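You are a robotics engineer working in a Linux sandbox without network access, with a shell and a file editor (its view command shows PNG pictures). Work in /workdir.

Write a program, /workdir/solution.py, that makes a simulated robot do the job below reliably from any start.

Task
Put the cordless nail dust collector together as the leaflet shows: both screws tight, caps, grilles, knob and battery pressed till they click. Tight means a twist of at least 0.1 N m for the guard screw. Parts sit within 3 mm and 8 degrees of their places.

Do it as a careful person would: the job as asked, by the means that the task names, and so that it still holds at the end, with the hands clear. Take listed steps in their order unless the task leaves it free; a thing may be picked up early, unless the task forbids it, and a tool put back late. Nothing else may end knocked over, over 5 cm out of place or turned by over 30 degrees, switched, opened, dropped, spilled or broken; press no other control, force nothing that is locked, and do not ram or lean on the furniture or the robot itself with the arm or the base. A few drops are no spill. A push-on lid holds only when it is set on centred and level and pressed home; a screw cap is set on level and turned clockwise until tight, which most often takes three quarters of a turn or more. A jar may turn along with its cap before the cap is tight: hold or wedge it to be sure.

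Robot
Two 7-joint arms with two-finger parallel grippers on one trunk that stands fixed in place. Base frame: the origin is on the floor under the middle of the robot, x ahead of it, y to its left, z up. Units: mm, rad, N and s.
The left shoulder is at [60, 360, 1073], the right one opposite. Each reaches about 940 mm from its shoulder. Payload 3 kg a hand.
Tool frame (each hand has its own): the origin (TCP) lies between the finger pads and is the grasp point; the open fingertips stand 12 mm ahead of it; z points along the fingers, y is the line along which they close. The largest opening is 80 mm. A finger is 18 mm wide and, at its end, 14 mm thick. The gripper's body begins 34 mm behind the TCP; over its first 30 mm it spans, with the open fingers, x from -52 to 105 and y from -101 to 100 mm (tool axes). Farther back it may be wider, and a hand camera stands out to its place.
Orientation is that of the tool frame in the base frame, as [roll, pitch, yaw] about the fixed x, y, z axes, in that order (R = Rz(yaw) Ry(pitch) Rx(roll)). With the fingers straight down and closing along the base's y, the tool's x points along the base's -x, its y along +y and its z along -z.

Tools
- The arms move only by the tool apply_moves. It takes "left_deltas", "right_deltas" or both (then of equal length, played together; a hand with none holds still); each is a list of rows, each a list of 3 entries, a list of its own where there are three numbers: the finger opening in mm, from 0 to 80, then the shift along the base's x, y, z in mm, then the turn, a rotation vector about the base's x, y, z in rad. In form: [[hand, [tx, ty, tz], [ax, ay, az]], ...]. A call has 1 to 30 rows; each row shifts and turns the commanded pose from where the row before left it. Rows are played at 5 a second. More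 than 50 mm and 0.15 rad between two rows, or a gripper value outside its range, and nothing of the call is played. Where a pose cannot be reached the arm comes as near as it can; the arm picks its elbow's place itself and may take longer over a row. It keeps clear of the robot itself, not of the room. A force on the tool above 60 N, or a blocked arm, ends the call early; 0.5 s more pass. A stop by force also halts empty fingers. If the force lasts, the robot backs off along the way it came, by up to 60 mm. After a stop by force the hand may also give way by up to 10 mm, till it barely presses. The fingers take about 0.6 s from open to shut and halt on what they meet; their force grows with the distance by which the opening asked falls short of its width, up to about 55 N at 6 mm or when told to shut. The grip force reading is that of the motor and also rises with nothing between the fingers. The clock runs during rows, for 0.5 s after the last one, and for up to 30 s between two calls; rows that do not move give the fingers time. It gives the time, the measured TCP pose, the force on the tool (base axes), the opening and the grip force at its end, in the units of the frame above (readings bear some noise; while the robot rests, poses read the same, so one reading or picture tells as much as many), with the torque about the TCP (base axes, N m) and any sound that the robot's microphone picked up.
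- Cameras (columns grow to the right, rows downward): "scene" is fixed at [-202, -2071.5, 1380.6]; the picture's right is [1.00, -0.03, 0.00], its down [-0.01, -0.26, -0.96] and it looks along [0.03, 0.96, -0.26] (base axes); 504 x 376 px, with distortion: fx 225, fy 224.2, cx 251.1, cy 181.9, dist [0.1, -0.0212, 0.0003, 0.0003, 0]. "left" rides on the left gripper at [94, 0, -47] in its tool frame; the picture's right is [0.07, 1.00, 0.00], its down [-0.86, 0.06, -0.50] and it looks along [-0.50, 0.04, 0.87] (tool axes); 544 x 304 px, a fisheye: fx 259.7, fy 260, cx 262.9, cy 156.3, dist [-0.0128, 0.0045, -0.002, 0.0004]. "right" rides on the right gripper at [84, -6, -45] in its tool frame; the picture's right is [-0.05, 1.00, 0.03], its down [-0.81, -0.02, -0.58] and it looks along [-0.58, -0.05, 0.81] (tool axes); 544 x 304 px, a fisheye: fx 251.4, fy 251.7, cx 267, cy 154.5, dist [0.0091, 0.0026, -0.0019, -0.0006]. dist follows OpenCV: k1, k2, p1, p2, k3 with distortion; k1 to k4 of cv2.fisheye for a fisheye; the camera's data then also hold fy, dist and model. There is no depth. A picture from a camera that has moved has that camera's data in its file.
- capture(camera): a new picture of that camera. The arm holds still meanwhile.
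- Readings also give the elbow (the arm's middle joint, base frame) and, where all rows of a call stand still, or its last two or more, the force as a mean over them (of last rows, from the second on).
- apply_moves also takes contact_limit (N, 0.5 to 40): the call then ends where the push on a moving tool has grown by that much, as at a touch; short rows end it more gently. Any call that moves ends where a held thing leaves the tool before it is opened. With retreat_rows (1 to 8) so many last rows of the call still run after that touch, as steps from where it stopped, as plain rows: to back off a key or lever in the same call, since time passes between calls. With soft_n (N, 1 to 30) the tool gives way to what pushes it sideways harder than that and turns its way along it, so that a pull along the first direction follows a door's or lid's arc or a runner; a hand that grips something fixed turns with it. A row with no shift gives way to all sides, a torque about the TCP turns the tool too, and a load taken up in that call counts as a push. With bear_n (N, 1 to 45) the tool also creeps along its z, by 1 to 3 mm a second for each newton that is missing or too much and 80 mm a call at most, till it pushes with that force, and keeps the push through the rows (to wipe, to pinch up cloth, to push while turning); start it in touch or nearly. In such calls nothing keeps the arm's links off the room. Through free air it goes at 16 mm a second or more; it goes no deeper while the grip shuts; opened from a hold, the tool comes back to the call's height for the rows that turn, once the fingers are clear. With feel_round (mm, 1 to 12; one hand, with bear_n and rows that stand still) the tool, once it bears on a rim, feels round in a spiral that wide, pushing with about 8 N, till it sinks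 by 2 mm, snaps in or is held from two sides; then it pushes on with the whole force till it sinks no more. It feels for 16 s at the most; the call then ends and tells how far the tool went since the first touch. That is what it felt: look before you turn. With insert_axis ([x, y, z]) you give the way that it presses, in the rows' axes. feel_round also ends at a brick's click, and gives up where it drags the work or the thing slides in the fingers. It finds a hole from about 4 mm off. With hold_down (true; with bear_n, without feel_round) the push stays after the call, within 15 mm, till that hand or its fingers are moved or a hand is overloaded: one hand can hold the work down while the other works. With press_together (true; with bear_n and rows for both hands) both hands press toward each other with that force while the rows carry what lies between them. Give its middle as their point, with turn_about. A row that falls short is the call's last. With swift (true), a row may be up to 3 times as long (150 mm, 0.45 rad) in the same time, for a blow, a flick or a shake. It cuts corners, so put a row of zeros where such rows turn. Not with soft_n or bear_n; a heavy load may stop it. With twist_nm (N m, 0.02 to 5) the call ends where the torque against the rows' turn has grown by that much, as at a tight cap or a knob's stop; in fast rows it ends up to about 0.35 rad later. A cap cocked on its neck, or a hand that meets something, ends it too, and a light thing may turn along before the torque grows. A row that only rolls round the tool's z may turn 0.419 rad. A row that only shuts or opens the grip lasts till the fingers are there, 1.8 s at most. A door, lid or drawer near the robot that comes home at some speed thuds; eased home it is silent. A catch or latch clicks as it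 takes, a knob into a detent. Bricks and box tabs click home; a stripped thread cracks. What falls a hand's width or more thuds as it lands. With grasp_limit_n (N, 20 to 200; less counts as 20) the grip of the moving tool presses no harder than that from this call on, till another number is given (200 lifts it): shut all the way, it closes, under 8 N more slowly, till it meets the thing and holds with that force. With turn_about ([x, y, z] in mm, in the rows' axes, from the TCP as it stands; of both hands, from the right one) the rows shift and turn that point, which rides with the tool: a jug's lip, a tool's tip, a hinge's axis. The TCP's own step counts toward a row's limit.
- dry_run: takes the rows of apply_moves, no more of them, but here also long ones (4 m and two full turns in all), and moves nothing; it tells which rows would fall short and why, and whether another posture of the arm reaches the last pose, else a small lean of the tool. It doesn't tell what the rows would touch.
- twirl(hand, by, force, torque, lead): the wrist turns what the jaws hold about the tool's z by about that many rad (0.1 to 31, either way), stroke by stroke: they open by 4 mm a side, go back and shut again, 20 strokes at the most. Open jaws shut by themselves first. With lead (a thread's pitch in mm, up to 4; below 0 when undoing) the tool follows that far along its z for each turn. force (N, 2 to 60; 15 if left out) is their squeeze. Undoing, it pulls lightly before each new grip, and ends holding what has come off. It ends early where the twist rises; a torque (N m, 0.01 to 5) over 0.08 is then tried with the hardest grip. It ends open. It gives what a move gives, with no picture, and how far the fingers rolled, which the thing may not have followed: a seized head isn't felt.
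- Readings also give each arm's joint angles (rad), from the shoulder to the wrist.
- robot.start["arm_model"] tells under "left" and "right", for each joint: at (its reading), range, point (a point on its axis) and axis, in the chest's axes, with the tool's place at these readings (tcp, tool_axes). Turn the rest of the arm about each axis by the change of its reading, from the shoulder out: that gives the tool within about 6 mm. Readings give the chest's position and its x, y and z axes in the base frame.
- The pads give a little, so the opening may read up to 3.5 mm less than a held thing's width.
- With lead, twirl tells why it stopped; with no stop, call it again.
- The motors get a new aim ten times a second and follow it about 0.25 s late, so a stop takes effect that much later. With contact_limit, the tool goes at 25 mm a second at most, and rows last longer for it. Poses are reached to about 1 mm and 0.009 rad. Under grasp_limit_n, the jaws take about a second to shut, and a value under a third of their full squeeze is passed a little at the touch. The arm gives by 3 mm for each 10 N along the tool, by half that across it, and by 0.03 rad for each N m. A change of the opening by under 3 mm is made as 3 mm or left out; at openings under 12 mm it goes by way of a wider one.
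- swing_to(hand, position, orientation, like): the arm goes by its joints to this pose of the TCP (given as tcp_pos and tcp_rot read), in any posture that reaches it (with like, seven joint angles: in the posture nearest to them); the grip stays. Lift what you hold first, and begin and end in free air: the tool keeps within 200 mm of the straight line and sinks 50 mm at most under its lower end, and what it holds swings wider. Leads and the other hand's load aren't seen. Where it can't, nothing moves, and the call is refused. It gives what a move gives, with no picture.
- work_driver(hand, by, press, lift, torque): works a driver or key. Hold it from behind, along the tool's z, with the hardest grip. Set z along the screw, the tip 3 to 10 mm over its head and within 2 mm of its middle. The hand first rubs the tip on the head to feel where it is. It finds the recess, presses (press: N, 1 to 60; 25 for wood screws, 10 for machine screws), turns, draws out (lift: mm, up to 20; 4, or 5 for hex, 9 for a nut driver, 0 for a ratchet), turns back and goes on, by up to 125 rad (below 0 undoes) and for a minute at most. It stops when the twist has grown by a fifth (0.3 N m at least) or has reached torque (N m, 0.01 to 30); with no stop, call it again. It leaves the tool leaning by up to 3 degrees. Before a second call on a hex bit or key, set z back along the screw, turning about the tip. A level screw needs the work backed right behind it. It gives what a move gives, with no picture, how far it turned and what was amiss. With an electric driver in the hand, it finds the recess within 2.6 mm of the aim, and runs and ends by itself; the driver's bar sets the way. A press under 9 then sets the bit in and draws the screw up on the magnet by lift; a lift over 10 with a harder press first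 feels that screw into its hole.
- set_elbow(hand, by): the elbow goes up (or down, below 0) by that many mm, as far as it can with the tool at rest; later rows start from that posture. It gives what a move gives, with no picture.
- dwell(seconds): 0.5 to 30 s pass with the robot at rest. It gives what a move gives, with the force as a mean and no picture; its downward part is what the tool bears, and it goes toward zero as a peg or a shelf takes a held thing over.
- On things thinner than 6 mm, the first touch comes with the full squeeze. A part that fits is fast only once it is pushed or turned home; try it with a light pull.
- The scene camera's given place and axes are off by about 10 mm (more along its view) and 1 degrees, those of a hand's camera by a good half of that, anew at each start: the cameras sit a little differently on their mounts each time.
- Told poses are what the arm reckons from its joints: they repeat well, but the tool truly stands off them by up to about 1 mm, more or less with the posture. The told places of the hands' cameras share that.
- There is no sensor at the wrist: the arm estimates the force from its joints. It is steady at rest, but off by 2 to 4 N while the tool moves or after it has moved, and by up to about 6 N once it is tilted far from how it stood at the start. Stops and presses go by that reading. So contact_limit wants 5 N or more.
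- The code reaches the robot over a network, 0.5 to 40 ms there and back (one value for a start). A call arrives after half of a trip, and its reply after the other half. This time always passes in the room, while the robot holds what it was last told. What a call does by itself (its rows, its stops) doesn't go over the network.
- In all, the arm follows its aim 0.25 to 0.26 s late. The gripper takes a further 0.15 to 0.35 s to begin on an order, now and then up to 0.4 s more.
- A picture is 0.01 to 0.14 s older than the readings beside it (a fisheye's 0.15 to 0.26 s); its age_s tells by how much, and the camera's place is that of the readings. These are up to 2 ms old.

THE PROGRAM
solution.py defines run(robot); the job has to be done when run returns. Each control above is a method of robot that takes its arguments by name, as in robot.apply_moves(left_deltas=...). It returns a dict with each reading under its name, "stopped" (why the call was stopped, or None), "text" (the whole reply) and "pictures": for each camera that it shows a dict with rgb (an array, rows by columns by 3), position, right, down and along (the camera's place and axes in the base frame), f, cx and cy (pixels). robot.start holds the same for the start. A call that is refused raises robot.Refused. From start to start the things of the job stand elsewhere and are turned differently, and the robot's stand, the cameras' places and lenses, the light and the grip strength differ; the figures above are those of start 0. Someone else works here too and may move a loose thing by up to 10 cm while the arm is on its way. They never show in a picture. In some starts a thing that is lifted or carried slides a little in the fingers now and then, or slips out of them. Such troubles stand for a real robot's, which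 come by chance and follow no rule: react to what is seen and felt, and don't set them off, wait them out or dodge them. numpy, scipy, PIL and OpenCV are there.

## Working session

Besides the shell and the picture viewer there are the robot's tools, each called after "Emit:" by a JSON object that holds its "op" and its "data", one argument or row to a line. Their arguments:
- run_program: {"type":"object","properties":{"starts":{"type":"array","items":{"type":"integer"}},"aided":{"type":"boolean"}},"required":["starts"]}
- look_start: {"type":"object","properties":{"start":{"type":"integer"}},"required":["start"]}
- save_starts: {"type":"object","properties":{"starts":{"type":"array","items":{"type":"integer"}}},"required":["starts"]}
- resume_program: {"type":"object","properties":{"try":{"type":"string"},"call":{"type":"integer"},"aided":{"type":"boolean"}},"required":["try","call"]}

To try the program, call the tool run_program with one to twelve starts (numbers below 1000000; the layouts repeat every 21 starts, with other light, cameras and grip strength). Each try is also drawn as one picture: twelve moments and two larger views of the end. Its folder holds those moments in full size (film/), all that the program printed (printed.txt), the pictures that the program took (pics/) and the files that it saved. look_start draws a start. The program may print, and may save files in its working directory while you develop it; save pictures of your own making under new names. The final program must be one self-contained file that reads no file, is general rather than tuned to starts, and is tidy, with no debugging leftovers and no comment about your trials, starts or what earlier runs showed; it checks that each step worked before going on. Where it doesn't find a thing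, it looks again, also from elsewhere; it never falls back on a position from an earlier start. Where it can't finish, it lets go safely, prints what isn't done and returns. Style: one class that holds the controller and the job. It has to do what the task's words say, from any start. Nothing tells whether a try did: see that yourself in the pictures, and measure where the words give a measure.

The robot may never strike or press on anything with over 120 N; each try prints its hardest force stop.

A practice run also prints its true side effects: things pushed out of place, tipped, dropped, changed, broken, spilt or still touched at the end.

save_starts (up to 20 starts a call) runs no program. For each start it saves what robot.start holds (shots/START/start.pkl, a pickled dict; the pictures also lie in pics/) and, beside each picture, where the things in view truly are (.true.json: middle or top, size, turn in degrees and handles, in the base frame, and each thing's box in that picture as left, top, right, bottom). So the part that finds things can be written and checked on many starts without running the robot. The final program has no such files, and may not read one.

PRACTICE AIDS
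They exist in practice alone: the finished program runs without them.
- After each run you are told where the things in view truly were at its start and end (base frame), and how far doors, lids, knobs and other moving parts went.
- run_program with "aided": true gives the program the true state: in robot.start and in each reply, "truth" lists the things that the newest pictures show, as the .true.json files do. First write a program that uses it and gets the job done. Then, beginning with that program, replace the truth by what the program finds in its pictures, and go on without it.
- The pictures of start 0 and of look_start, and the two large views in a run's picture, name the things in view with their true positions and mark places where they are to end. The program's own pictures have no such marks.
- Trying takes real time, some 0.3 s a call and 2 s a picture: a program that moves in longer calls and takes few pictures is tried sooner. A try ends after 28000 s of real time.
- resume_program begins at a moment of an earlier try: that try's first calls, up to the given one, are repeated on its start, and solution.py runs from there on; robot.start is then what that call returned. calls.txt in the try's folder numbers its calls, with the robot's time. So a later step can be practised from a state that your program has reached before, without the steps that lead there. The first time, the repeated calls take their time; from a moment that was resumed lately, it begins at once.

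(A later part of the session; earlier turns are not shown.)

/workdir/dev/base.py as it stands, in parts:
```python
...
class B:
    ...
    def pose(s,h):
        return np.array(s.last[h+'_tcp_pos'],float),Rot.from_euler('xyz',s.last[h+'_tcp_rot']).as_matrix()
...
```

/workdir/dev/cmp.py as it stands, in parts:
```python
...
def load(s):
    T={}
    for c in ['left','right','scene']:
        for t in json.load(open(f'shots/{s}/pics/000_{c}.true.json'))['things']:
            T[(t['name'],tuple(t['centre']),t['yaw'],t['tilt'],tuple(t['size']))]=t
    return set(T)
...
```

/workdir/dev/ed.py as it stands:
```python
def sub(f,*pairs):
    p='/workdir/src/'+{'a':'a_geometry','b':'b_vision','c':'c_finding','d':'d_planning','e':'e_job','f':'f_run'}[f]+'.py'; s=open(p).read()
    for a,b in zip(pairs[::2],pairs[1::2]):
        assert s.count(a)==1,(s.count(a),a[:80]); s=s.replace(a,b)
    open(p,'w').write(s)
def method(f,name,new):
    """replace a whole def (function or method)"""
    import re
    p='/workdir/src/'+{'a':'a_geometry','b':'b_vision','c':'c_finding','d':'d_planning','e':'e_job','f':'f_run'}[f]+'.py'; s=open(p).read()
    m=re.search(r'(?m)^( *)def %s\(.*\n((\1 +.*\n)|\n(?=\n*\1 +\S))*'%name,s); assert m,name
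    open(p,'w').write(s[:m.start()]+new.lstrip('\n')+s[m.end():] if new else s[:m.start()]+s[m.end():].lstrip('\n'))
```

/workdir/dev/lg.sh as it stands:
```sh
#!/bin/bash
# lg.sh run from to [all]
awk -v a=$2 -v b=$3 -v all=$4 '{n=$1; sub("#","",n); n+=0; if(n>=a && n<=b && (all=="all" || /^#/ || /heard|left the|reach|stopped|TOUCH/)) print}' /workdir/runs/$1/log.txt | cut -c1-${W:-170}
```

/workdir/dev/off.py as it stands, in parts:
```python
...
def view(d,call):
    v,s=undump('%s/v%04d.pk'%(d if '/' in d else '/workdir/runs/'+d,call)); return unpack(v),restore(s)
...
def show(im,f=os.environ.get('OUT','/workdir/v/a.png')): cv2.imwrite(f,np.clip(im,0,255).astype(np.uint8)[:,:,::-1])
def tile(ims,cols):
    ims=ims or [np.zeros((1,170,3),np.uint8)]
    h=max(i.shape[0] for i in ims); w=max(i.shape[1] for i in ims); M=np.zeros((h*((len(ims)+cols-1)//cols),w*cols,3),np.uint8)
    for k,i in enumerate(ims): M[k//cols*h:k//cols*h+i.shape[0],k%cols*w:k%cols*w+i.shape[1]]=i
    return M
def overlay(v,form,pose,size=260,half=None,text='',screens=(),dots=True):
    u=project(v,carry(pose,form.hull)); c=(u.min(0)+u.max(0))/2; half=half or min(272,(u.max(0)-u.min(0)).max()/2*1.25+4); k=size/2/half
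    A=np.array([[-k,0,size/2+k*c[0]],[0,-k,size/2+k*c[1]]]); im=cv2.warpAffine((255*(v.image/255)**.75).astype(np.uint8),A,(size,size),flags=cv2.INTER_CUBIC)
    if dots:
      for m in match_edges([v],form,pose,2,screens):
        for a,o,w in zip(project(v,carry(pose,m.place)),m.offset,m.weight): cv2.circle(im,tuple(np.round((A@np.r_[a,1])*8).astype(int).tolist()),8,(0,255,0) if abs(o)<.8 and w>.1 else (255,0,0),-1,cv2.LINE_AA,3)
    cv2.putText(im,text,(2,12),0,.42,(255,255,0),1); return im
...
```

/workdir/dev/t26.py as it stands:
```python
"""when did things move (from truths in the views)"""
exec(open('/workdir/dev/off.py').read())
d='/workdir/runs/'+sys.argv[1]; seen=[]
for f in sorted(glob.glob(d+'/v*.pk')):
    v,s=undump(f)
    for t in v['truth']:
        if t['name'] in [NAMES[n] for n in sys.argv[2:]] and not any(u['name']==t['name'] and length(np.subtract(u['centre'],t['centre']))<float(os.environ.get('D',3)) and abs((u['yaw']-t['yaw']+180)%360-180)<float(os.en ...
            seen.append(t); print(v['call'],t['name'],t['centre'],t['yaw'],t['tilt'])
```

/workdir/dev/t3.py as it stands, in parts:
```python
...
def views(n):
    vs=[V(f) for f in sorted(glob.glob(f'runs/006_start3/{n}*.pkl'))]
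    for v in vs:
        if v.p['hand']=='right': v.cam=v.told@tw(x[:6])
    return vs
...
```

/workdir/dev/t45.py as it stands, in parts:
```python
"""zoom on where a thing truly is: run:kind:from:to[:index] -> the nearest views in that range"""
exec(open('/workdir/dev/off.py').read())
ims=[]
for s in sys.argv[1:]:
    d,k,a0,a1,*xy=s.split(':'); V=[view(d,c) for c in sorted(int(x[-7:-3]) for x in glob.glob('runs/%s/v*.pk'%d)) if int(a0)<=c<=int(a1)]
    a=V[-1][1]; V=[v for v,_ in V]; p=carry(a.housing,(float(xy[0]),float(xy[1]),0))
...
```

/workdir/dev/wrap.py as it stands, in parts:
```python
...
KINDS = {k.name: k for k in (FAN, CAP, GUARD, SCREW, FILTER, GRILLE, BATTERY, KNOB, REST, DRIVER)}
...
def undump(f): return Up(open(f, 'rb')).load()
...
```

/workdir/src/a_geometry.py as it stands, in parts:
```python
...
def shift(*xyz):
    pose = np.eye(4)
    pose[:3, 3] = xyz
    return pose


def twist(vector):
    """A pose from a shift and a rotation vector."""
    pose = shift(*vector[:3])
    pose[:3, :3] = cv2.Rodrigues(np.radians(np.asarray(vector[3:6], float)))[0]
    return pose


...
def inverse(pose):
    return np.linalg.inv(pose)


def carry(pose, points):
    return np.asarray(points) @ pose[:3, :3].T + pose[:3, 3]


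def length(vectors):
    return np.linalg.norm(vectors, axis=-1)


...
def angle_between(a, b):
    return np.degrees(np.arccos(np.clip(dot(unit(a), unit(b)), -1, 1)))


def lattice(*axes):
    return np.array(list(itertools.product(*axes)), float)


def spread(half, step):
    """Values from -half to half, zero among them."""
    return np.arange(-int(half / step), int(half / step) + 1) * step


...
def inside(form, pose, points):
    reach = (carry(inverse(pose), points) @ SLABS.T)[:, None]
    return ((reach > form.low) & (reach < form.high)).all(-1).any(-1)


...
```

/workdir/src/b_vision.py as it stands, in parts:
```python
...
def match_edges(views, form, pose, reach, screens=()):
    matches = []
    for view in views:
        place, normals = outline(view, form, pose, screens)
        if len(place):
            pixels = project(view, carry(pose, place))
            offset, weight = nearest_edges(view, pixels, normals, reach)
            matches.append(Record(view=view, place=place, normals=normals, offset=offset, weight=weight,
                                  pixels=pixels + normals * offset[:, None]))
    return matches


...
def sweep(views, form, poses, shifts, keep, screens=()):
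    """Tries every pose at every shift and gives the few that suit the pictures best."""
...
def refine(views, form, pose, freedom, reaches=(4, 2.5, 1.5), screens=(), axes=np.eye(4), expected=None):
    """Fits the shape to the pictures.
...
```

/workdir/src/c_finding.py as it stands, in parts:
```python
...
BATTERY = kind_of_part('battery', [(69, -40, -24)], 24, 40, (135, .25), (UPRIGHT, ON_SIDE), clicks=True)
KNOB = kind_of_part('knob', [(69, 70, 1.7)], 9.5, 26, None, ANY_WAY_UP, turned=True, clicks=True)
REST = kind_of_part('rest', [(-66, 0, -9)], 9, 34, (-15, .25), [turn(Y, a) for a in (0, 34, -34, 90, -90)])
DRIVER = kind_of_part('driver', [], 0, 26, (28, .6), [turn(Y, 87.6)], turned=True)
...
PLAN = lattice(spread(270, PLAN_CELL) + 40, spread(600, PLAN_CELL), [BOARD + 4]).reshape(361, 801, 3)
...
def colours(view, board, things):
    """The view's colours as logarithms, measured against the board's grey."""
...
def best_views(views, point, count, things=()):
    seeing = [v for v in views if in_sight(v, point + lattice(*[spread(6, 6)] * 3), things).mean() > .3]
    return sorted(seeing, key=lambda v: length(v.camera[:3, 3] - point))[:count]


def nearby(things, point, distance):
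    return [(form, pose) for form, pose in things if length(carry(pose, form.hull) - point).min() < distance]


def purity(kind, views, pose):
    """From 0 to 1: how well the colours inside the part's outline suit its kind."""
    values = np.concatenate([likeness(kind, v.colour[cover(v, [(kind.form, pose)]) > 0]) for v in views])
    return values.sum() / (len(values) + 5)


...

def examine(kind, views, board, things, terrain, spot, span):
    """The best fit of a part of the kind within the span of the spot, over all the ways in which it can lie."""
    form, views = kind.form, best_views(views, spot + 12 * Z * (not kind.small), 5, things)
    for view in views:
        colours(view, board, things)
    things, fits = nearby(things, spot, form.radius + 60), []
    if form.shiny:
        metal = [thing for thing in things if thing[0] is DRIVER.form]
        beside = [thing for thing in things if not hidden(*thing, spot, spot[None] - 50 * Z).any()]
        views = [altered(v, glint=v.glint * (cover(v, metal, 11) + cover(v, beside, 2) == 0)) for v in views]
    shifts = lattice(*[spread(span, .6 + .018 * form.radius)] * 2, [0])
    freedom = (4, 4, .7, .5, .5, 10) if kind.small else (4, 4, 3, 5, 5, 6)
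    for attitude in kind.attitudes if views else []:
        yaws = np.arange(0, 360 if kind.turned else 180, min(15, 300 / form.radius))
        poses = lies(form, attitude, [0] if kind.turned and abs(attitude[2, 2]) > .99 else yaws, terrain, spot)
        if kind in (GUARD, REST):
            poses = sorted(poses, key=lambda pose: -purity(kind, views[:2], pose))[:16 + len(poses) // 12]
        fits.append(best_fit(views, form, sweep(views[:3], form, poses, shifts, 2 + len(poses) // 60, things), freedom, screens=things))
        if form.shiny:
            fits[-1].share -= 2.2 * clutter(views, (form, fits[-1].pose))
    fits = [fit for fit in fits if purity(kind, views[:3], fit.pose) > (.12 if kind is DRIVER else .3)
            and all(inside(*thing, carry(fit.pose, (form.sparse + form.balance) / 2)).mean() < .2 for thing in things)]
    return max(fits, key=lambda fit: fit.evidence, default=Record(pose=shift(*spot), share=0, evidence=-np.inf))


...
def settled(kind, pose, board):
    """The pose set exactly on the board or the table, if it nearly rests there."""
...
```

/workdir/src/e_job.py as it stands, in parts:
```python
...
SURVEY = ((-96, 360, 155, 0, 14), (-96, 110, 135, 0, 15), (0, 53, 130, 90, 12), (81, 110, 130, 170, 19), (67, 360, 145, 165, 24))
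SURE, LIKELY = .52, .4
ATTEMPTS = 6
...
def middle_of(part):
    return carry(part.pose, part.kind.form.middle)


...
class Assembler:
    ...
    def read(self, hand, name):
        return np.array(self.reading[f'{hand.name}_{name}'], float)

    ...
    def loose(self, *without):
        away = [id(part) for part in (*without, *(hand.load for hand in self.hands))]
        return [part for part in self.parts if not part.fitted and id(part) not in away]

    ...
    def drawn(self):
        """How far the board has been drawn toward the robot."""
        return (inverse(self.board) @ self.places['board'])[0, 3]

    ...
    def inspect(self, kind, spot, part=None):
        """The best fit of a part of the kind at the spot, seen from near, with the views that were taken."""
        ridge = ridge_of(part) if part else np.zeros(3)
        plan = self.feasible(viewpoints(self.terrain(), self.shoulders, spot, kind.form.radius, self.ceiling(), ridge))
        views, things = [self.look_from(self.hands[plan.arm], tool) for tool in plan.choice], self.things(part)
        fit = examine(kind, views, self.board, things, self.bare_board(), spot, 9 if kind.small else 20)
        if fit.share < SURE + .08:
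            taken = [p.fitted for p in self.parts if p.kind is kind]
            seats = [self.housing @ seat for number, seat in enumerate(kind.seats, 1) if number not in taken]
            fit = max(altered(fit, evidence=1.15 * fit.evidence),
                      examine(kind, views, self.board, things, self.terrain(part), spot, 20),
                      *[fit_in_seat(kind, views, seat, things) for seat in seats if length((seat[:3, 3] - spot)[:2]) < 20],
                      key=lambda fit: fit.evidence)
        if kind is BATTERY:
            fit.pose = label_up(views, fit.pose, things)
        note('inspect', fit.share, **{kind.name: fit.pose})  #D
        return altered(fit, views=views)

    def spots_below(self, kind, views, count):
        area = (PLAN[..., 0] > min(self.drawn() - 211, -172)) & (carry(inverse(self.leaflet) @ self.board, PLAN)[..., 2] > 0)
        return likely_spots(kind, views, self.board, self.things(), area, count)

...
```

View /workdir/v/a.png

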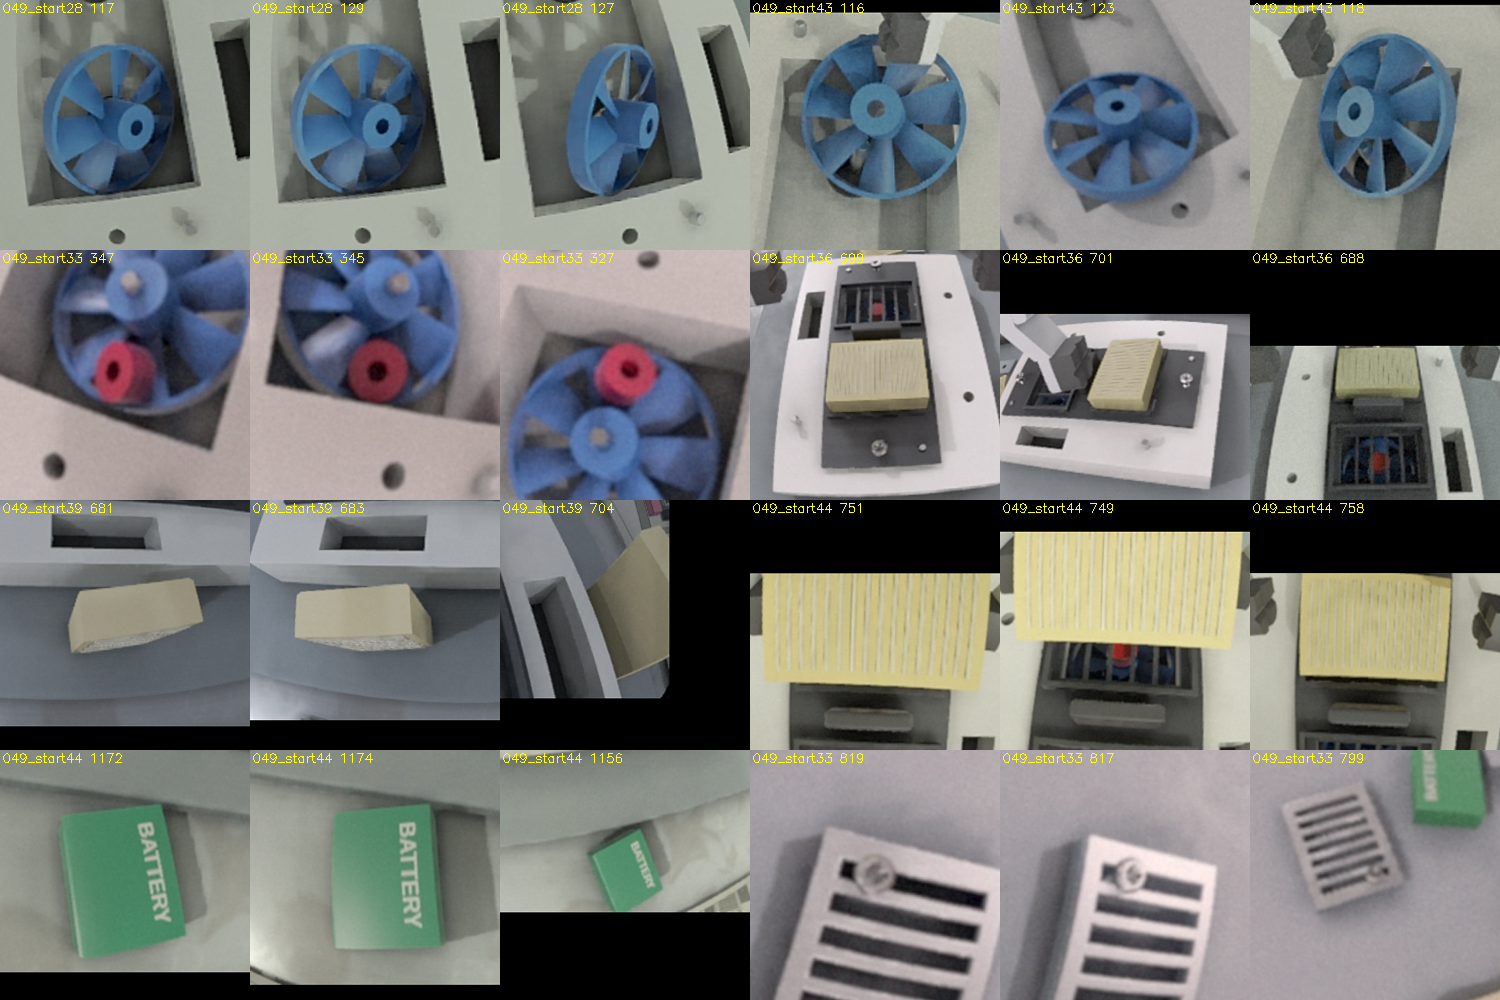

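```bash
cd /workdir
W=170 dev/lg.sh 049_start36 682 740 | grep "filter\|SETB" | head; echo; W=150 dev/lg.sh 049_start44 728 782 | grep -v "find \|housing" | tail -22; W=120 dev/lg.sh 049_start44 765 778 all | grep -v "^#" | tail -9; grep -n "'rest'\|'filter'\|'grille'\|'fan'" -A1 src/a_geometry.py; python3 dev/t26.py 049_start36 2>&1 | grep -i rest | head -8
```

```text
#682 DROP filter 22 25 [ 5.  41.7 63.4]
#682 SETBACK it slipped out of the fingers
#703 find filter 0.80 0.80 0.39 0 filter@[ 705. -223.  732.] err[ 0.3 -0.1  0.5] t0/0
#703 find filter 0.54 0.39 0 filter@[ 575. -524.  732.] err[-129.6 -300.6    0.1] t2/0
#703 plan filter inf left 0 direct <[ 705. -223.  745.] [0. 0.] -153> <[682.   4. 791.] [-0. -0.] -85>
#703 plan filter 0.01 right 0 direct <[ 575. -524.  745.] [-0.  0.] 6> <[682.   4. 791.] [0. 0.] 95>
#710 inspect 0.33 filter@[ 574. -533.  726.] err[-130.7 -310.2   -6. ] t7/0
#710 SETBACK it is no longer there
#733 find filter 0.80 0.80 0.58 0.35 filter@[ 705. -223.  733.] err[ 0.4 -0.2  0.6] t1/0
#733 find filter 0.59 0.58 0.35 filter@[ 575. -524.  731.] err[-129.5 -300.9   -0.9] t2/0

#729 board board@[ 675.4 -118.6  735. ] t0
#734 inspect 0 filter@[722. -85. 800.] err[-77.8 -23.1  43. ] t0/52
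#738 inspect 0.57 filter@[796. -61. 744.] err[ -3.6   0.8 -13. ] t5/52
#738 plan filter 5.00 right 12 [  78. -328.  -42.] <[ 743. -306.  753.] [ 9. -4.] -113> <[ 731. -452.  753.] [-4.  9.] 25>
#738 plan filter 1.83 right 2 direct <[795. -61. 756.] [ -1. -10.] 174> <[691. -78. 802.] [-10.   1.] 85>
#742 inspect 0.63 filter@[795. -61. 743.] err[ -4.7   0.9 -13.6] t11/52
#742 plan filter 2.73 right 4 direct <[796. -61. 758.] [-3. -9.] 173> <[691. -77. 803.] [-20.   2.] 85>
#744 pick filter right <[796. -61. 758.] [-3. -9.] 173> 0.28 63 [-0.8  0.1 -0.1] filter@[795. -61. 743.] err[ -4.7   0.9 -13.6] t11/52
#749   slid? 0.19 0.67 [ -7.8   0.2  10.5   0.5 -25.3  -0.9]
#749 held 0.67 36 [-13.2   0.2   7.8] [  0.5 -25.3  -0.9] filter@[692. -69. 813.] err[  0.5  11.9 -26.6] t25/40
#751 held 0.74 73 [-1.2 -0.   0.1] [ 0.1 -4.9 -0.1] filter@[692. -78. 800.] err[ -0.4  -0.1 -29. ] t5/15
#753 lowered [-0.  -0.1 -0.9] of 6.00
#755 pushed [-0.1 -0.2 -5. ]
#758 seated 0.60 44 [ 0.9  1.3  5.8  0.8 -0.2  0.1] filter@[691. -79. 788.] err[-1.  -4.2 -4.2] t0/8
  761 r n8 t1923/4208 [691.3 -79.3 814.2] F [ 0. -1.  2.] M0.19 w0.0/38 conta=6 TOUCH4
#777 pressed 2.71 []
#778 SETBACK it stands proud
  770 r n1 t1930/4238 [691.4 -78.9 814. ] F [-1. -2. 14.] M0.16 w0.0/39 
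  771 r n1 t1930/4241 [691.3 -78.9 813.9] F [-1. -3. 21.] M0.15 w0.0/38 
  772 r n1 t1931/4244 [691.3 -78.9 813.9] F [-4. -5. 29.] M0.14 w0.0/38 
  773 r n1 t1932/4247 [691.3 -78.9 813.8] F [-1. -4. 35.] M0.15 w0.0/38 
  774 r n1 t1933/4250 [691.3 -79.  813.8] F [-4. -4. 42.] M0.12 w0.0/39 
  775 r n1 t1933/4253 [691.3 -79.  813.7] F [-2. -4. 45.] M0.08 w0.0/38 
  776 r n1 t1934/4256 [691.3 -79.  813.7] F [-1. -5. 48.] M0.11 w0.0/38 
  777 r n3 t1935/4261 [691.2 -78.8 814.2] F [-0. -1.  4.] M0.05 w0.0/38 
  778 r n2 t1936/4263 [691.1 -79.2 843.5] F [-1. -2.  2.] M0.18 w0.0/39 
209:    'fan': shape(cylinder(0, 0, 33, 0, 8), cylinder(0, 0, 9, 8, 18), hole(0, 0, 18, 3.3)),
210-    'cap': shape(cylinder(0, 0, 8.35, 0, 10, .7), hole(0, 0, 0, 3.2, -1)),
--
216:    'filter': shape(box(0, 0, 35, 25, 0, 20)),
217:    'grille': shape(box(0, 0, 38, 28, 0, 11), *[box(x, 0, 2.75, 21.5, 11, 11) for x in spread(28, 9.2)]),
218-    'battery': shape(box(0, 0, 10, 30, 0, 46)),
--
220:    'rest': shape(box(0, 0, 17, 85, 9, 33, 7.8), *[cylinder(0, 55 * s, 4, 0, 9) for s in BOTH]),
221-    'driver': shape(rod(1.2, 0, 2), rod(2.4, 2, 13.5), rod(2.7, 13.5, 98),
```

```bash
cd /workdir && W=110 dev/lg.sh 049_start28 414 423 all; W=110 dev/lg.sh 049_start28 488 492 all;  W=110 dev/lg.sh 049_start28 535 562 all | grep " l n\|slid"; python3 - <<'E'
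import json,glob,collections
c=collections.defaultdict(collections.Counter)
for f in glob.glob('/workdir/shots/*/pics/*.true.json'):
    j=json.load(open(f)); j=j if isinstance(j,list) else j.get('things',j)
    for t in j:
        if isinstance(t,dict) and 'tilt' in t: c[t['name']][int(round(t['tilt']/10)*10)]+=1
for k,v in c.items(): print(k,dict(v))
E
```

```text
  414 l n30 t955/2238 [528.3 132.4 793. ] F [ 2. -2. -1.] M-0.11 w0.0/36 
  415 l n6 t957/2240 [514.  157.1 785. ] F [ 2. -0. -1.] M-0.06 w0.0/36 
  416 l n9 t959/2241 [513.8 156.9 745.4] F [ 2. -1. -1.] M0.03 w0.0/36 conta=8 
  417 r n12 t963/2244 [ 579.3 -327.8  785.5] F [-0.  0. -0.] M-0.01 w0.0/39 
  418 r n9 t965/2246 [ 579.2 -327.7  745.1] F [-1.  0.  2.] M0.22 w0.0/39 conta=8 
  419 l n5 t967/2249 [522.8 156.8 745. ] F [-24.  -1.   7.] M0.01 w0.0/36 
  420 l n3 t968/2254 [533.8 157.5 745.9] F [-15.  -1.  -6.] M-0.17 w0.0/36 
  421 l n3 t969/2258 [534.  157.5 746. ] F [-41.   2.   5.] M-0.13 w0.0/36 
  422 l n2 t970/2260 [530.2 157.7 746. ] F [ 2. -0. -0.] M-0.08 w0.0/36 
  423 l n4 t972/2261 [530.8 158.  796. ] F [ 1. -2. -1.] M-0.25 w0.0/36 
  488 l n5 t1132/2547 [534.  156.9 745.1] F [-24.   2.   7.] M-0.05 w0.0/39 
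  489 l n3 t1134/2551 [543.2 157.1 745.7] F [-17.  -1.  -4.] M-0.07 w0.0/39 
  490 l n3 t1135/2555 [543.3 157.1 745.8] F [-43.   4.   6.] M-0.02 w0.0/40 
  491 l n2 t1136/2558 [539.4 157.5 746. ] F [ 2. -1. -0.] M-0.03 w0.0/39 
  492 l n4 t1137/2559 [539.1 157.4 795.8] F [ 3. -1. -2.] M-0.15 w0.0/40 
  545 l n15 t1274/2825 [534.1 157.3 785.2] F [ 1. -1. -1.] M0.04 w0.0/40 
  546 l n9 t1277/2827 [534.2 157.4 745.4] F [ 2. -1. -1.] M-0.11 w0.0/40 conta=8 
  549 l n5 t1284/2835 [543.3 157.2 745.2] F [-26.   3.   5.] M0.06 w0.0/39 
  550 l n3 t1285/2839 [552.9 156.9 745.8] F [-19.  -0.  -8.] M-0.09 w0.0/39 
  551 l n3 t1286/2843 [562.8 157.  745.8] F [-26.   1.  -3.] M0.01 w0.0/39 
  552 l n3 t1288/2847 [572.6 157.  746. ] F [-24.   0.  -6.] M0.03 w0.0/39 
  553 l n3 t1289/2852 [582.7 157.  746.4] F [-24.   1.  -3.] M0.00 w0.0/39 
  554 l n3 t1290/2856 [594.8 157.1 746.3] F [-14.  -0.  -5.] M-0.07 w0.0/40 
  555 l n1 t1291/2858 [591.3 157.5 746.3] F [ 2. -1. -1.] M-0.10 w0.0/39 
  556 l n4 t1292/2859 [591.1 157.8 796.4] F [ 2.  0. -1.] M-0.14 w0.0/40 
  557 l n15 t1296/2862 [ 600.2  519.6 1010. ] F [ 3.  0. -2.] M-0.09 w0.0/40 
#561 slid 52.94
fan guard {0: 87}
fan wheel {0: 174}
filter cartridge {0: 171, 20: 3}
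wrist rest {0: 60, 90: 9, 30: 6, 20: 9, 40: 3}
hub cap {0: 159, 180: 12}
filter grille {0: 150, 20: 15, 10: 9}
guard screw {70: 105}
speed knob {0: 84}
battery pack {90: 75, 0: 12}
cross screwdriver {0: 81}
dust collector housing {0: 87}
dust collector board {0: 63}
```

```bash
cd /workdir && python3 - <<'E'
exec(open('/workdir/dev/off.py').read())
for d in ('049_start36','049_start39','049_start44'):
    last=None; print(d,end=' ')
    for f in sorted(glob.glob('runs/%s/v*.pk'%d)):
        v,s=undump(f)
        for t in v['truth']:
            if t['name']=='wrist rest' and (last is None or length(np.subtract(t['centre'],last))>4): last=t['centre']; print(f[-7:-3],np.array(last).astype(int),t['tilt'],end='; ')
    print('last',f[-7:-3])
E
W=110 dev/lg.sh 049_start36 1174 1196 all | grep " l n\|slid"; W=150 dev/lg.sh 049_start39 1444 1523 | grep "rest"; W=150 dev/lg.sh 049_start44 1326 1439 | grep "inspect.*rest\|find rest"; grep -h "^#[0-9]* pick " runs/04[3-9]*/log.txt | sed 's/<.*> //' | awk '$6>25 && $5<.5 {print $3,$5,$6,$NF}' | sort -k2 | tr '\n' ';'
```

```text
049_start36 0003 [593  45 739] 0; 0065 [502  36 739] 0; 1193 [356 -44   7] 90; last 1195
049_start39 0003 [632 262 746] 0; 0312 [729 295 744] 0; 1373 [642 301 744] 0; 1446 [493 136 744] 180; 1484 [565 -44 824] 174; 1486 [565 -44 800] 174; 1494 [567 -44 786] 180; 1520 [654 -50 786] 180; last 1522
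049_start44 0003 [683 131 751] 2; 0074 [617 137 751] 2; 1328 [522 -90 749] 180; 1358 [ 617 -115  827] 176; 1366 [524 -96 749] 180; 1398 [ 617 -114  826] 174; 1400 [ 617 -114  806] 175; 1410 [ 617 -114  791] 180; 1436 [ 680 -120  791] 180; last 1438
  1176 l n14 t3136/6206 [516.1 186.8 779.4] F [2. 0. 2.] M-0.11 w0.0/30 
  1177 l n9 t3138/6208 [516.3 186.6 739.1] F [1. 0. 4.] M0.13 w0.0/30 conta=8 
  1180 l n5 t3145/6216 [528.8 187.4 739.6] F [-16.  -2.   7.] M0.07 w0.0/30 
  1181 l n4 t3146/6223 [541.4 189.4 740.4] F [-12.  -0.  -2.] M0.19 w0.0/31 heard: thud
  1182 l n4 t3148/6229 [553.5 189.3 742.2] F [-13.  -3.   1.] M0.07 w0.0/30 
  1183 l n4 t3149/6236 [569.1 191.1 742.2] F [-10.  -0.   4.] M0.08 w0.0/30 
  1184 l n4 t3150/6242 [579.9 191.8 742.5] F [-15.   0.   6.] M0.08 w0.0/30 
  1185 l n4 t3151/6249 [591.5 193.1 742.2] F [-18.   2.   6.] M0.17 w0.0/30 
  1186 l n3 t3152/6256 [600.8 193.5 743.7] F [-14.  -2.   1.] M0.02 w0.0/30 
  1187 l n4 t3154/6262 [611.9 194.5 743.3] F [-26.   0.  10.] M0.05 w0.0/30 
  1188 l n1 t3154/6266 [617.8 195.2 743.7] F [-14.  -2.   3.] M0.07 w0.0/30 
  1189 l n1 t3155/6268 [614.1 195.7 743.6] F [ 2. -0.  1.] M0.03 w0.0/30 
  1190 l n4 t3156/6269 [614.  196.4 793.2] F [1. 0. 1.] M0.15 w0.0/30 
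  1191 l n14 t3160/6272 [ 599.8  520.2 1011.4] F [ 1. -0.  2.] M-0.04 w0.0/31 
#1195 slid 95.12
#1444 DROP rest 11 26 [-110.1  132.3   41.6]
#1467 find rest 0.83 0.47 0.13 rest@[491. 136. 737.] err[-2.1 -0.4 -7.1] t33/180
#1476 inspect 0.88 rest@[493. 136. 736.] err[-0.4 -0.1 -8. ] t7/180
#1476 plan rest 3.34 right 0 direct <[494. 136. 747.] [-0.  7.] 90> <[566. -44. 788.] [ 0. -0.] 86>
#1479 pick rest right <[494. 136. 747.] [-0.  7.] 90> 0.88 59 [-0.5  0.6 -0.6] rest@[493. 136. 736.] err[-0.4 -0.1 -8. ] t7/180
#1484 held 0.84 44 [-0.2 -0.1  0.7] [ 0.1 -0.3  0. ] rest@[566. -44. 816.] err[ 0.9  0.3 -8.5] t0/174
#1486 held 0.89 89 [-0.  -0.   0.2] [0.2 0.2 0. ] rest@[566. -44. 791.] err[ 0.8  0.3 -8.9] t0/174
#1494 seated 0.86 59 [ 0.4  0.6  0.   0.2 -0.   0.4] rest@[566. -44. 776.] err[-1.  -0.1 -9.7] t0/180
#1347 find rest 0.92 0.51 0 rest@[522. -89. 741.] err[-0.   0.5 -8.3] t1/180
#1351 inspect 0.59 rest@[520. -89. 744.] err[-2.4  0.7 -4.8] t4/180
#1385 find rest 0.91 0.90 0.49 rest@[524. -95. 741.] err[-0.   0.6 -8.2] t0/180
#1390 inspect 0.60 rest@[522. -95. 744.] err[-2.2  1.  -5.1] t7/180
filter 0.17 79 t3/0;cap 0.24 31 t18/153;knob 0.24 44 t0/0;filter 0.28 63 t11/52;screw 0.43 57 t74/74;grille 0.44 258 t19/19;grille 0.45 263 t13/13;driver 0.45 89 t88/79;screw 0.47 57 t74/74;screw 0.47 57 t74/74;screw 0.48 56 t74/74;screw 0.48 62 t180/74;fan 0.48 92 t0/0;cap 0.49 34 t0/0;screw 0.49 72 t74/74;
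```

```bash
cd /workdir && python3 - <<'E'
exec(open('/workdir/dev/ed.py').read())
sub('c','''    fits = [fit for fit in fits if purity(kind, views[:3], fit.pose) > (.12 if kind is DRIVER else .3)
            and all(inside(*thing, carry(fit.pose, (form.sparse + form.balance) / 2)).mean() < .2 for thing in things)]
    return max(fits, key=lambda fit: fit.evidence, default=Record(pose=shift(*spot), share=0, evidence=-np.inf))
''','''    return likeliest(kind, views[:3], things, fits, Record(pose=shift(*spot), share=0, evidence=-np.inf))


def fit_askew(kind, views, things, fit):
    """A better fit near the given one, if the part turns out to lie steeply tilted."""
    form, best = kind.form, fit
    things = nearby(things, fit.pose[:3, 3], form.radius + 60)
    for span, step, reach in ((84, 14, 14), (14, 7, 6)):
        middle = shift(*carry(best.pose, form.middle))
        poses = [middle @ twist(np.r_[0, 0, 0, tilt]) @ inverse(middle) @ best.pose
                 for tilt in lattice(spread(span, step), spread(span, step), spread(step, step)) if length(tilt) < 1.2 * span]
        poses = sweep(views, form, poses, lattice(*[spread(reach, reach / 6)] * 3), 8, things)
        best = likeliest(kind, views, things, [refine(views, form, pose, (4, 4, 4, 8, 8, 8), screens=things) for pose in poses], best)
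    return best if best.evidence > 1.2 * fit.evidence else fit
''','''def examine(kind,''','''def likeliest(kind, views, things, fits, otherwise):
    """The best of the fits that have the kind's colours and lie outside the other things."""
    core = (kind.form.sparse + kind.form.balance) / 2
    fits = [fit for fit in fits if purity(kind, views, fit.pose) > (.12 if kind is DRIVER else .3)
            and all(inside(*thing, carry(fit.pose, core)).mean() < .2 for thing in things)]
    return max([otherwise, *fits], key=lambda fit: fit.evidence)


def examine(kind,''','(0, 34, -34, 90, -90)]','(0, 34, -34, 90, -90, 180)]')
sub('e','''                      key=lambda fit: fit.evidence)
        if kind is BATTERY:''','''                      key=lambda fit: fit.evidence)
        if fit.share and not kind.small and (fit.share < SURE or settled(kind, fit.pose, self.board) is fit.pose):
            fit = fit_askew(kind, [view for view in views if hasattr(view, 'colour')], things, fit)
        if kind is BATTERY:''')
E
cat > dev/t46.py <<'E'
"""replays inspections of big parts: t46.py half [run:call ...]; without cases: all doubtful or tilted ones"""
exec(open('/workdir/dev/off.py').read())
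cases=[]
for f in sorted(glob.glob('runs/04[3-9]_start*/log.txt')+glob.glob('runs/05*_start*/log.txt')):
    d=os.path.dirname(f); calls=sorted(int(os.path.basename(v)[1:5]) for v in glob.glob(d+'/v*.pk')); seen=[]
    for l in open(f):
        m=re.match(r'#(\d+) inspect (\S+) (\w+)@\[([^]]*)\] err\[([^]]*)\] t(\d+)/(\d+)',l)
        if m and not KINDS[m[3]].small:
            n=int(m[1]); c=np.array(m[4].split(),float); e=np.array(m[5].split(),float); t,tt=int(m[6]),int(m[7])
            if sys.argv[2:]: ok='%s:%d'%(d[5:],n) in sys.argv[2:]
            else: ok=(float(m[2])<.55 or (length(e)>3 and m[3]!='driver') or abs(t-tt)>4) and sum(k==m[3] and length(c-o)<15 for k,o in seen)<2
            if ok: cases.append((d,[k for k in calls if k<=n][-2:],KINDS[m[3]],c,e,t,tt,float(m[2]))); seen.append((m[3],c))
for d,cs,kind,c,e,t,tt,old in cases[int(sys.argv[1])::2]:
    vs=[view(d,k) for k in cs]; a=vs[-1][1]; vs=[v for v,_ in vs]; q=list(vs); a.look_from=lambda *x,**k:q.pop(0); t0=time.time()
    part=[p for p in a.loose() if p.kind is kind and length(middle_of(p)-c)<25]
    try: f=a.inspect(kind,c,*part[:1])
    except Setback: continue
    print(d[5:],cs[1],kind.name,'old %.2f e%.0f t%d'%(old,length(e),t),'new %.2f e%.0f t%.0f /%d'%(f.share,length(carry(f.pose,kind.form.middle)-c+e),angle_between(f.pose[:3,2],Z),tt),'%.0fs'%(time.time()-t0),flush=True)
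E
export OMP_NUM_THREADS=1 OPENBLAS_NUM_THREADS=1
C="049_start28:117 049_start28:129 049_start28:155 049_start43:123 049_start43:137 049_start43:163 049_start43:217 049_start44:738 049_start44:742 049_start39:683 049_start39:1476 049_start44:1351 049_start44:1390 049_start36:710"
time (python3 dev/t46.py 0 $C >/tmp/a0 2>&1 & python3 dev/t46.py 1 $C > /tmp/a1 2>&1; wait); sort /tmp/a0 /tmp/a1
```

```text
049_start28 117 fan old 0.44 e2 t43 new 0.76 e1 t51 /51 6s
049_start28 129 fan old 0.36 e6 t24 new 0.76 e1 t51 /51 7s
049_start28 155 fan old 0.33 e7 t22 new 0.77 e0 t51 /51 7s
049_start36 710 filter old 0.33 e337 t7 new 0.53 e327 t0 /0 7s
049_start39 1476 rest old 0.88 e8 t7 new 0.81 e1 t180 /180 5s
049_start39 683 filter old 0.29 e28 t2 new 0.00 e21 t0 /90 3s
049_start43 123 fan old 0.55 e1 t28 new 0.60 e1 t33 /32 7s
049_start43 137 fan old 0.31 e3 t15 new 0.61 e1 t33 /32 7s
049_start43 163 fan old 0.29 e5 t19 new 0.62 e1 t33 /32 7s
049_start43 217 fan old 0.31 e5 t25 new 0.59 e1 t33 /32 7s
049_start44 1351 rest old 0.59 e5 t4 new 0.82 e1 t180 /180 4s
049_start44 1390 rest old 0.60 e6 t7 new 0.82 e1 t180 /180 4s
049_start44 738 filter old 0.57 e14 t5 new 0.58 e13 t5 /52 3s
049_start44 742 filter old 0.63 e14 t11 new 0.64 e14 t11 /52 6s
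real	0m44.233s
user	1m19.181s
sys	0m1.246s
```

```bash
cd /workdir && cat > dev/t47.py <<'E'
"""overlay of replayed inspections: run:call ..."""
exec(open('/workdir/dev/t46.py').read().split('for d,cs,kind')[0])
ims=[]
for d,cs,kind,c,e,t,tt,old in cases:
    vs=[view(d,k) for k in cs]; a=vs[-1][1]; vs=[v for v,_ in vs]; q=list(vs); a.look_from=lambda *x,**k:q.pop(0)
    part=[p for p in a.loose() if p.kind is kind and length(middle_of(p)-c)<25]; f=a.inspect(kind,c,*part[:1])
    print(d,cs,'%.2f ev %.1f ext %d pur %.2f'%(f.share,f.evidence,getattr(f,'extent',0),purity(kind,vs,f.pose)))
    ims+=[overlay(v,kind.form,f.pose,300,110,'%s %d'%(d[5:],v.call),a.things(*part[:1])) for v in vs]
show(tile(ims,4))
E
python3 dev/t47.py 0 049_start44:738 049_start44:742 049_start39:683 049_start36:710
```

```text
runs/049_start36 [708, 710] 0.53 ev 2.4 ext 103 pur 0.58
runs/049_start39 [681, 683] 0.00 ev -inf ext 0 pur 0.61
runs/049_start44 [736, 738] 0.58 ev 3.0 ext 86 pur 0.97
runs/049_start44 [740, 742] 0.64 ev 2.9 ext 73 pur 0.97
```

View /workdir/v/a.png

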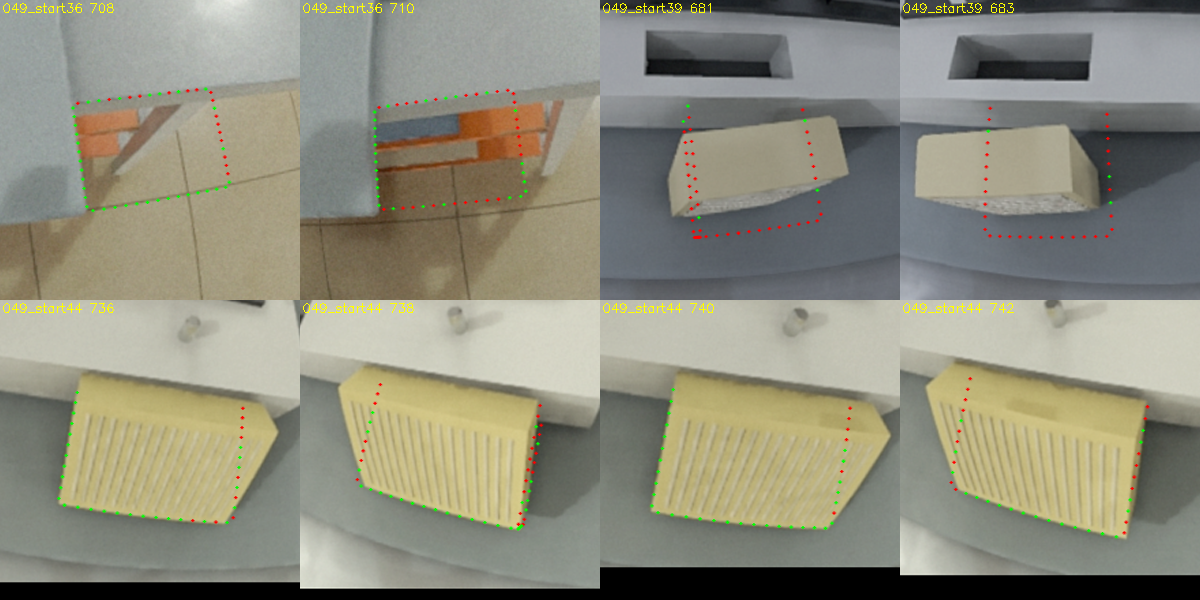

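```bash
cd /workdir && python3 - <<'E'
exec(open('/workdir/dev/ed.py').read())
method('c','fit_askew','''def fit_askew(kind, views, things, fit):
    """A better fit near the given one, if the part turns out to lie steeply tilted."""
    form, best = kind.form, fit
    things = nearby(things, fit.pose[:3, 3], form.radius + 60)
    for span, step, reach in ((90, 15, 15), (14, 7, 6)):
        middle = shift(*carry(best.pose, form.middle))
        poses = [middle @ twist(np.r_[0, 0, length(tilt[:2]) / 7, tilt]) @ inverse(middle) @ best.pose
                 for tilt in lattice(spread(span, step), spread(span, step), spread(7, 7)) if length(tilt) < 1.15 * span]
        poses = sweep(views, form, poses, lattice(*[spread(reach, reach / 8)] * 3), 10, things)
        best = likeliest(kind, views, things, [refine(views, form, pose, (4, 4, 4, 8, 8, 8), screens=things) for pose in poses], best)
        if os.environ.get('DBG'): print(best.share,best.evidence,angle_between(best.pose[:3,2],Z),[int(angle_between(p[:3,2],Z)) for p in poses])  #D
    return best if best.evidence > 1.2 * fit.evidence else fit
''')
sub('e','''        if fit.share and not kind.small and (fit.share < SURE or settled(kind, fit.pose, self.board) is fit.pose):
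            fit = fit_askew(kind, [view for view in views if hasattr(view, 'colour')], things, fit)
''','''        doubtful = fit.share < CLEAR or settled(kind, fit.pose, self.board) is fit.pose
        if doubtful and not kind.small and purity(kind, views, fit.pose) > .3:
            fit = fit_askew(kind, views, things, fit)
''','fit.share < SURE + .08','fit.share < CLEAR','SURE, LIKELY = .52, .4','CLEAR, SURE, LIKELY = .6, .52, .4',
'''        area = (PLAN[..., 0] > min(self.drawn() - 211, -172)) & (carry(inverse(self.leaflet) @ self.board, PLAN)[..., 2] > 0)
''','''        area = (PLAN[..., 0] > self.drawn() - 211) | (np.abs(PLAN[..., :2]) < (172, 442)).all(-1)
        area &= carry(inverse(self.leaflet) @ self.board, PLAN)[..., 2] > 0
''')
sub('c','''    form, views = kind.form, best_views(views, spot + 12 * Z * (not kind.small), 5, things)
    for view in views:
        colours(view, board, things)
''','''    for view in views:
        colours(view, board, things)
    form, views = kind.form, best_views(views, spot + 12 * Z * (not kind.small), 5, things)
''')
E
export OMP_NUM_THREADS=1 OPENBLAS_NUM_THREADS=1
DBG=1 python3 dev/t47.py 0 049_start44:738 049_start44:742 049_start39:683; for k in fan guard filter grille battery rest driver; do echo $k $(grep -h "inspect .* $k@" runs/04[3-9]*/log.txt | awk '$3>.4{print $3}' | sort | awk '{a[NR]=$1} END{print NR, a[int(NR*.05)+1], a[int(NR*.25)], a[int(NR/2)]}'); done
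```

```text
0.5831107937497788 3.052099120903295 90.20296156837576 [90, 90, 89, 89, 45, 89, 91, 33, 75, 15]
0.6394547368097885 3.605527786234854 88.77919914679957 [90, 90, 89, 97, 90, 83, 83, 97, 97, 90]
runs/049_start39 [681, 683] 0.64 ev 3.6 ext 111 pur 0.98
0.6547900619033148 3.507530393078777 18.401027440539234 [20, 35, 50, 10, 5, 25, 19, 31, 24, 38]
0.6773736130675603 4.125225687270333 24.782659301816064 [25, 33, 26, 25, 32, 18, 29, 20, 11, 32]
runs/049_start44 [736, 738] 0.68 ev 4.1 ext 118 pur 0.97
0.6895403983291433 3.370849513964976 9.19634424172677 [26, 30, 29, 11, 3, 30, 41, 15, 44, 18]
0.6915474402129834 3.3876912929971255 6.742157298472008 [23, 23, 17, 16, 11, 20, 9, 2, 6, 24]
runs/049_start44 [740, 742] 0.64 ev 2.9 ext 73 pur 0.97
fan 112 0.55 0.67 0.69
guard 53 0.67 0.74 0.77
filter 90 0.63 0.85 0.89
grille 109 0.62 0.79 0.82
battery 84 0.71 0.77 0.81
rest 48 0.78 0.87 0.93
driver 91 0.71 0.73 0.75
```

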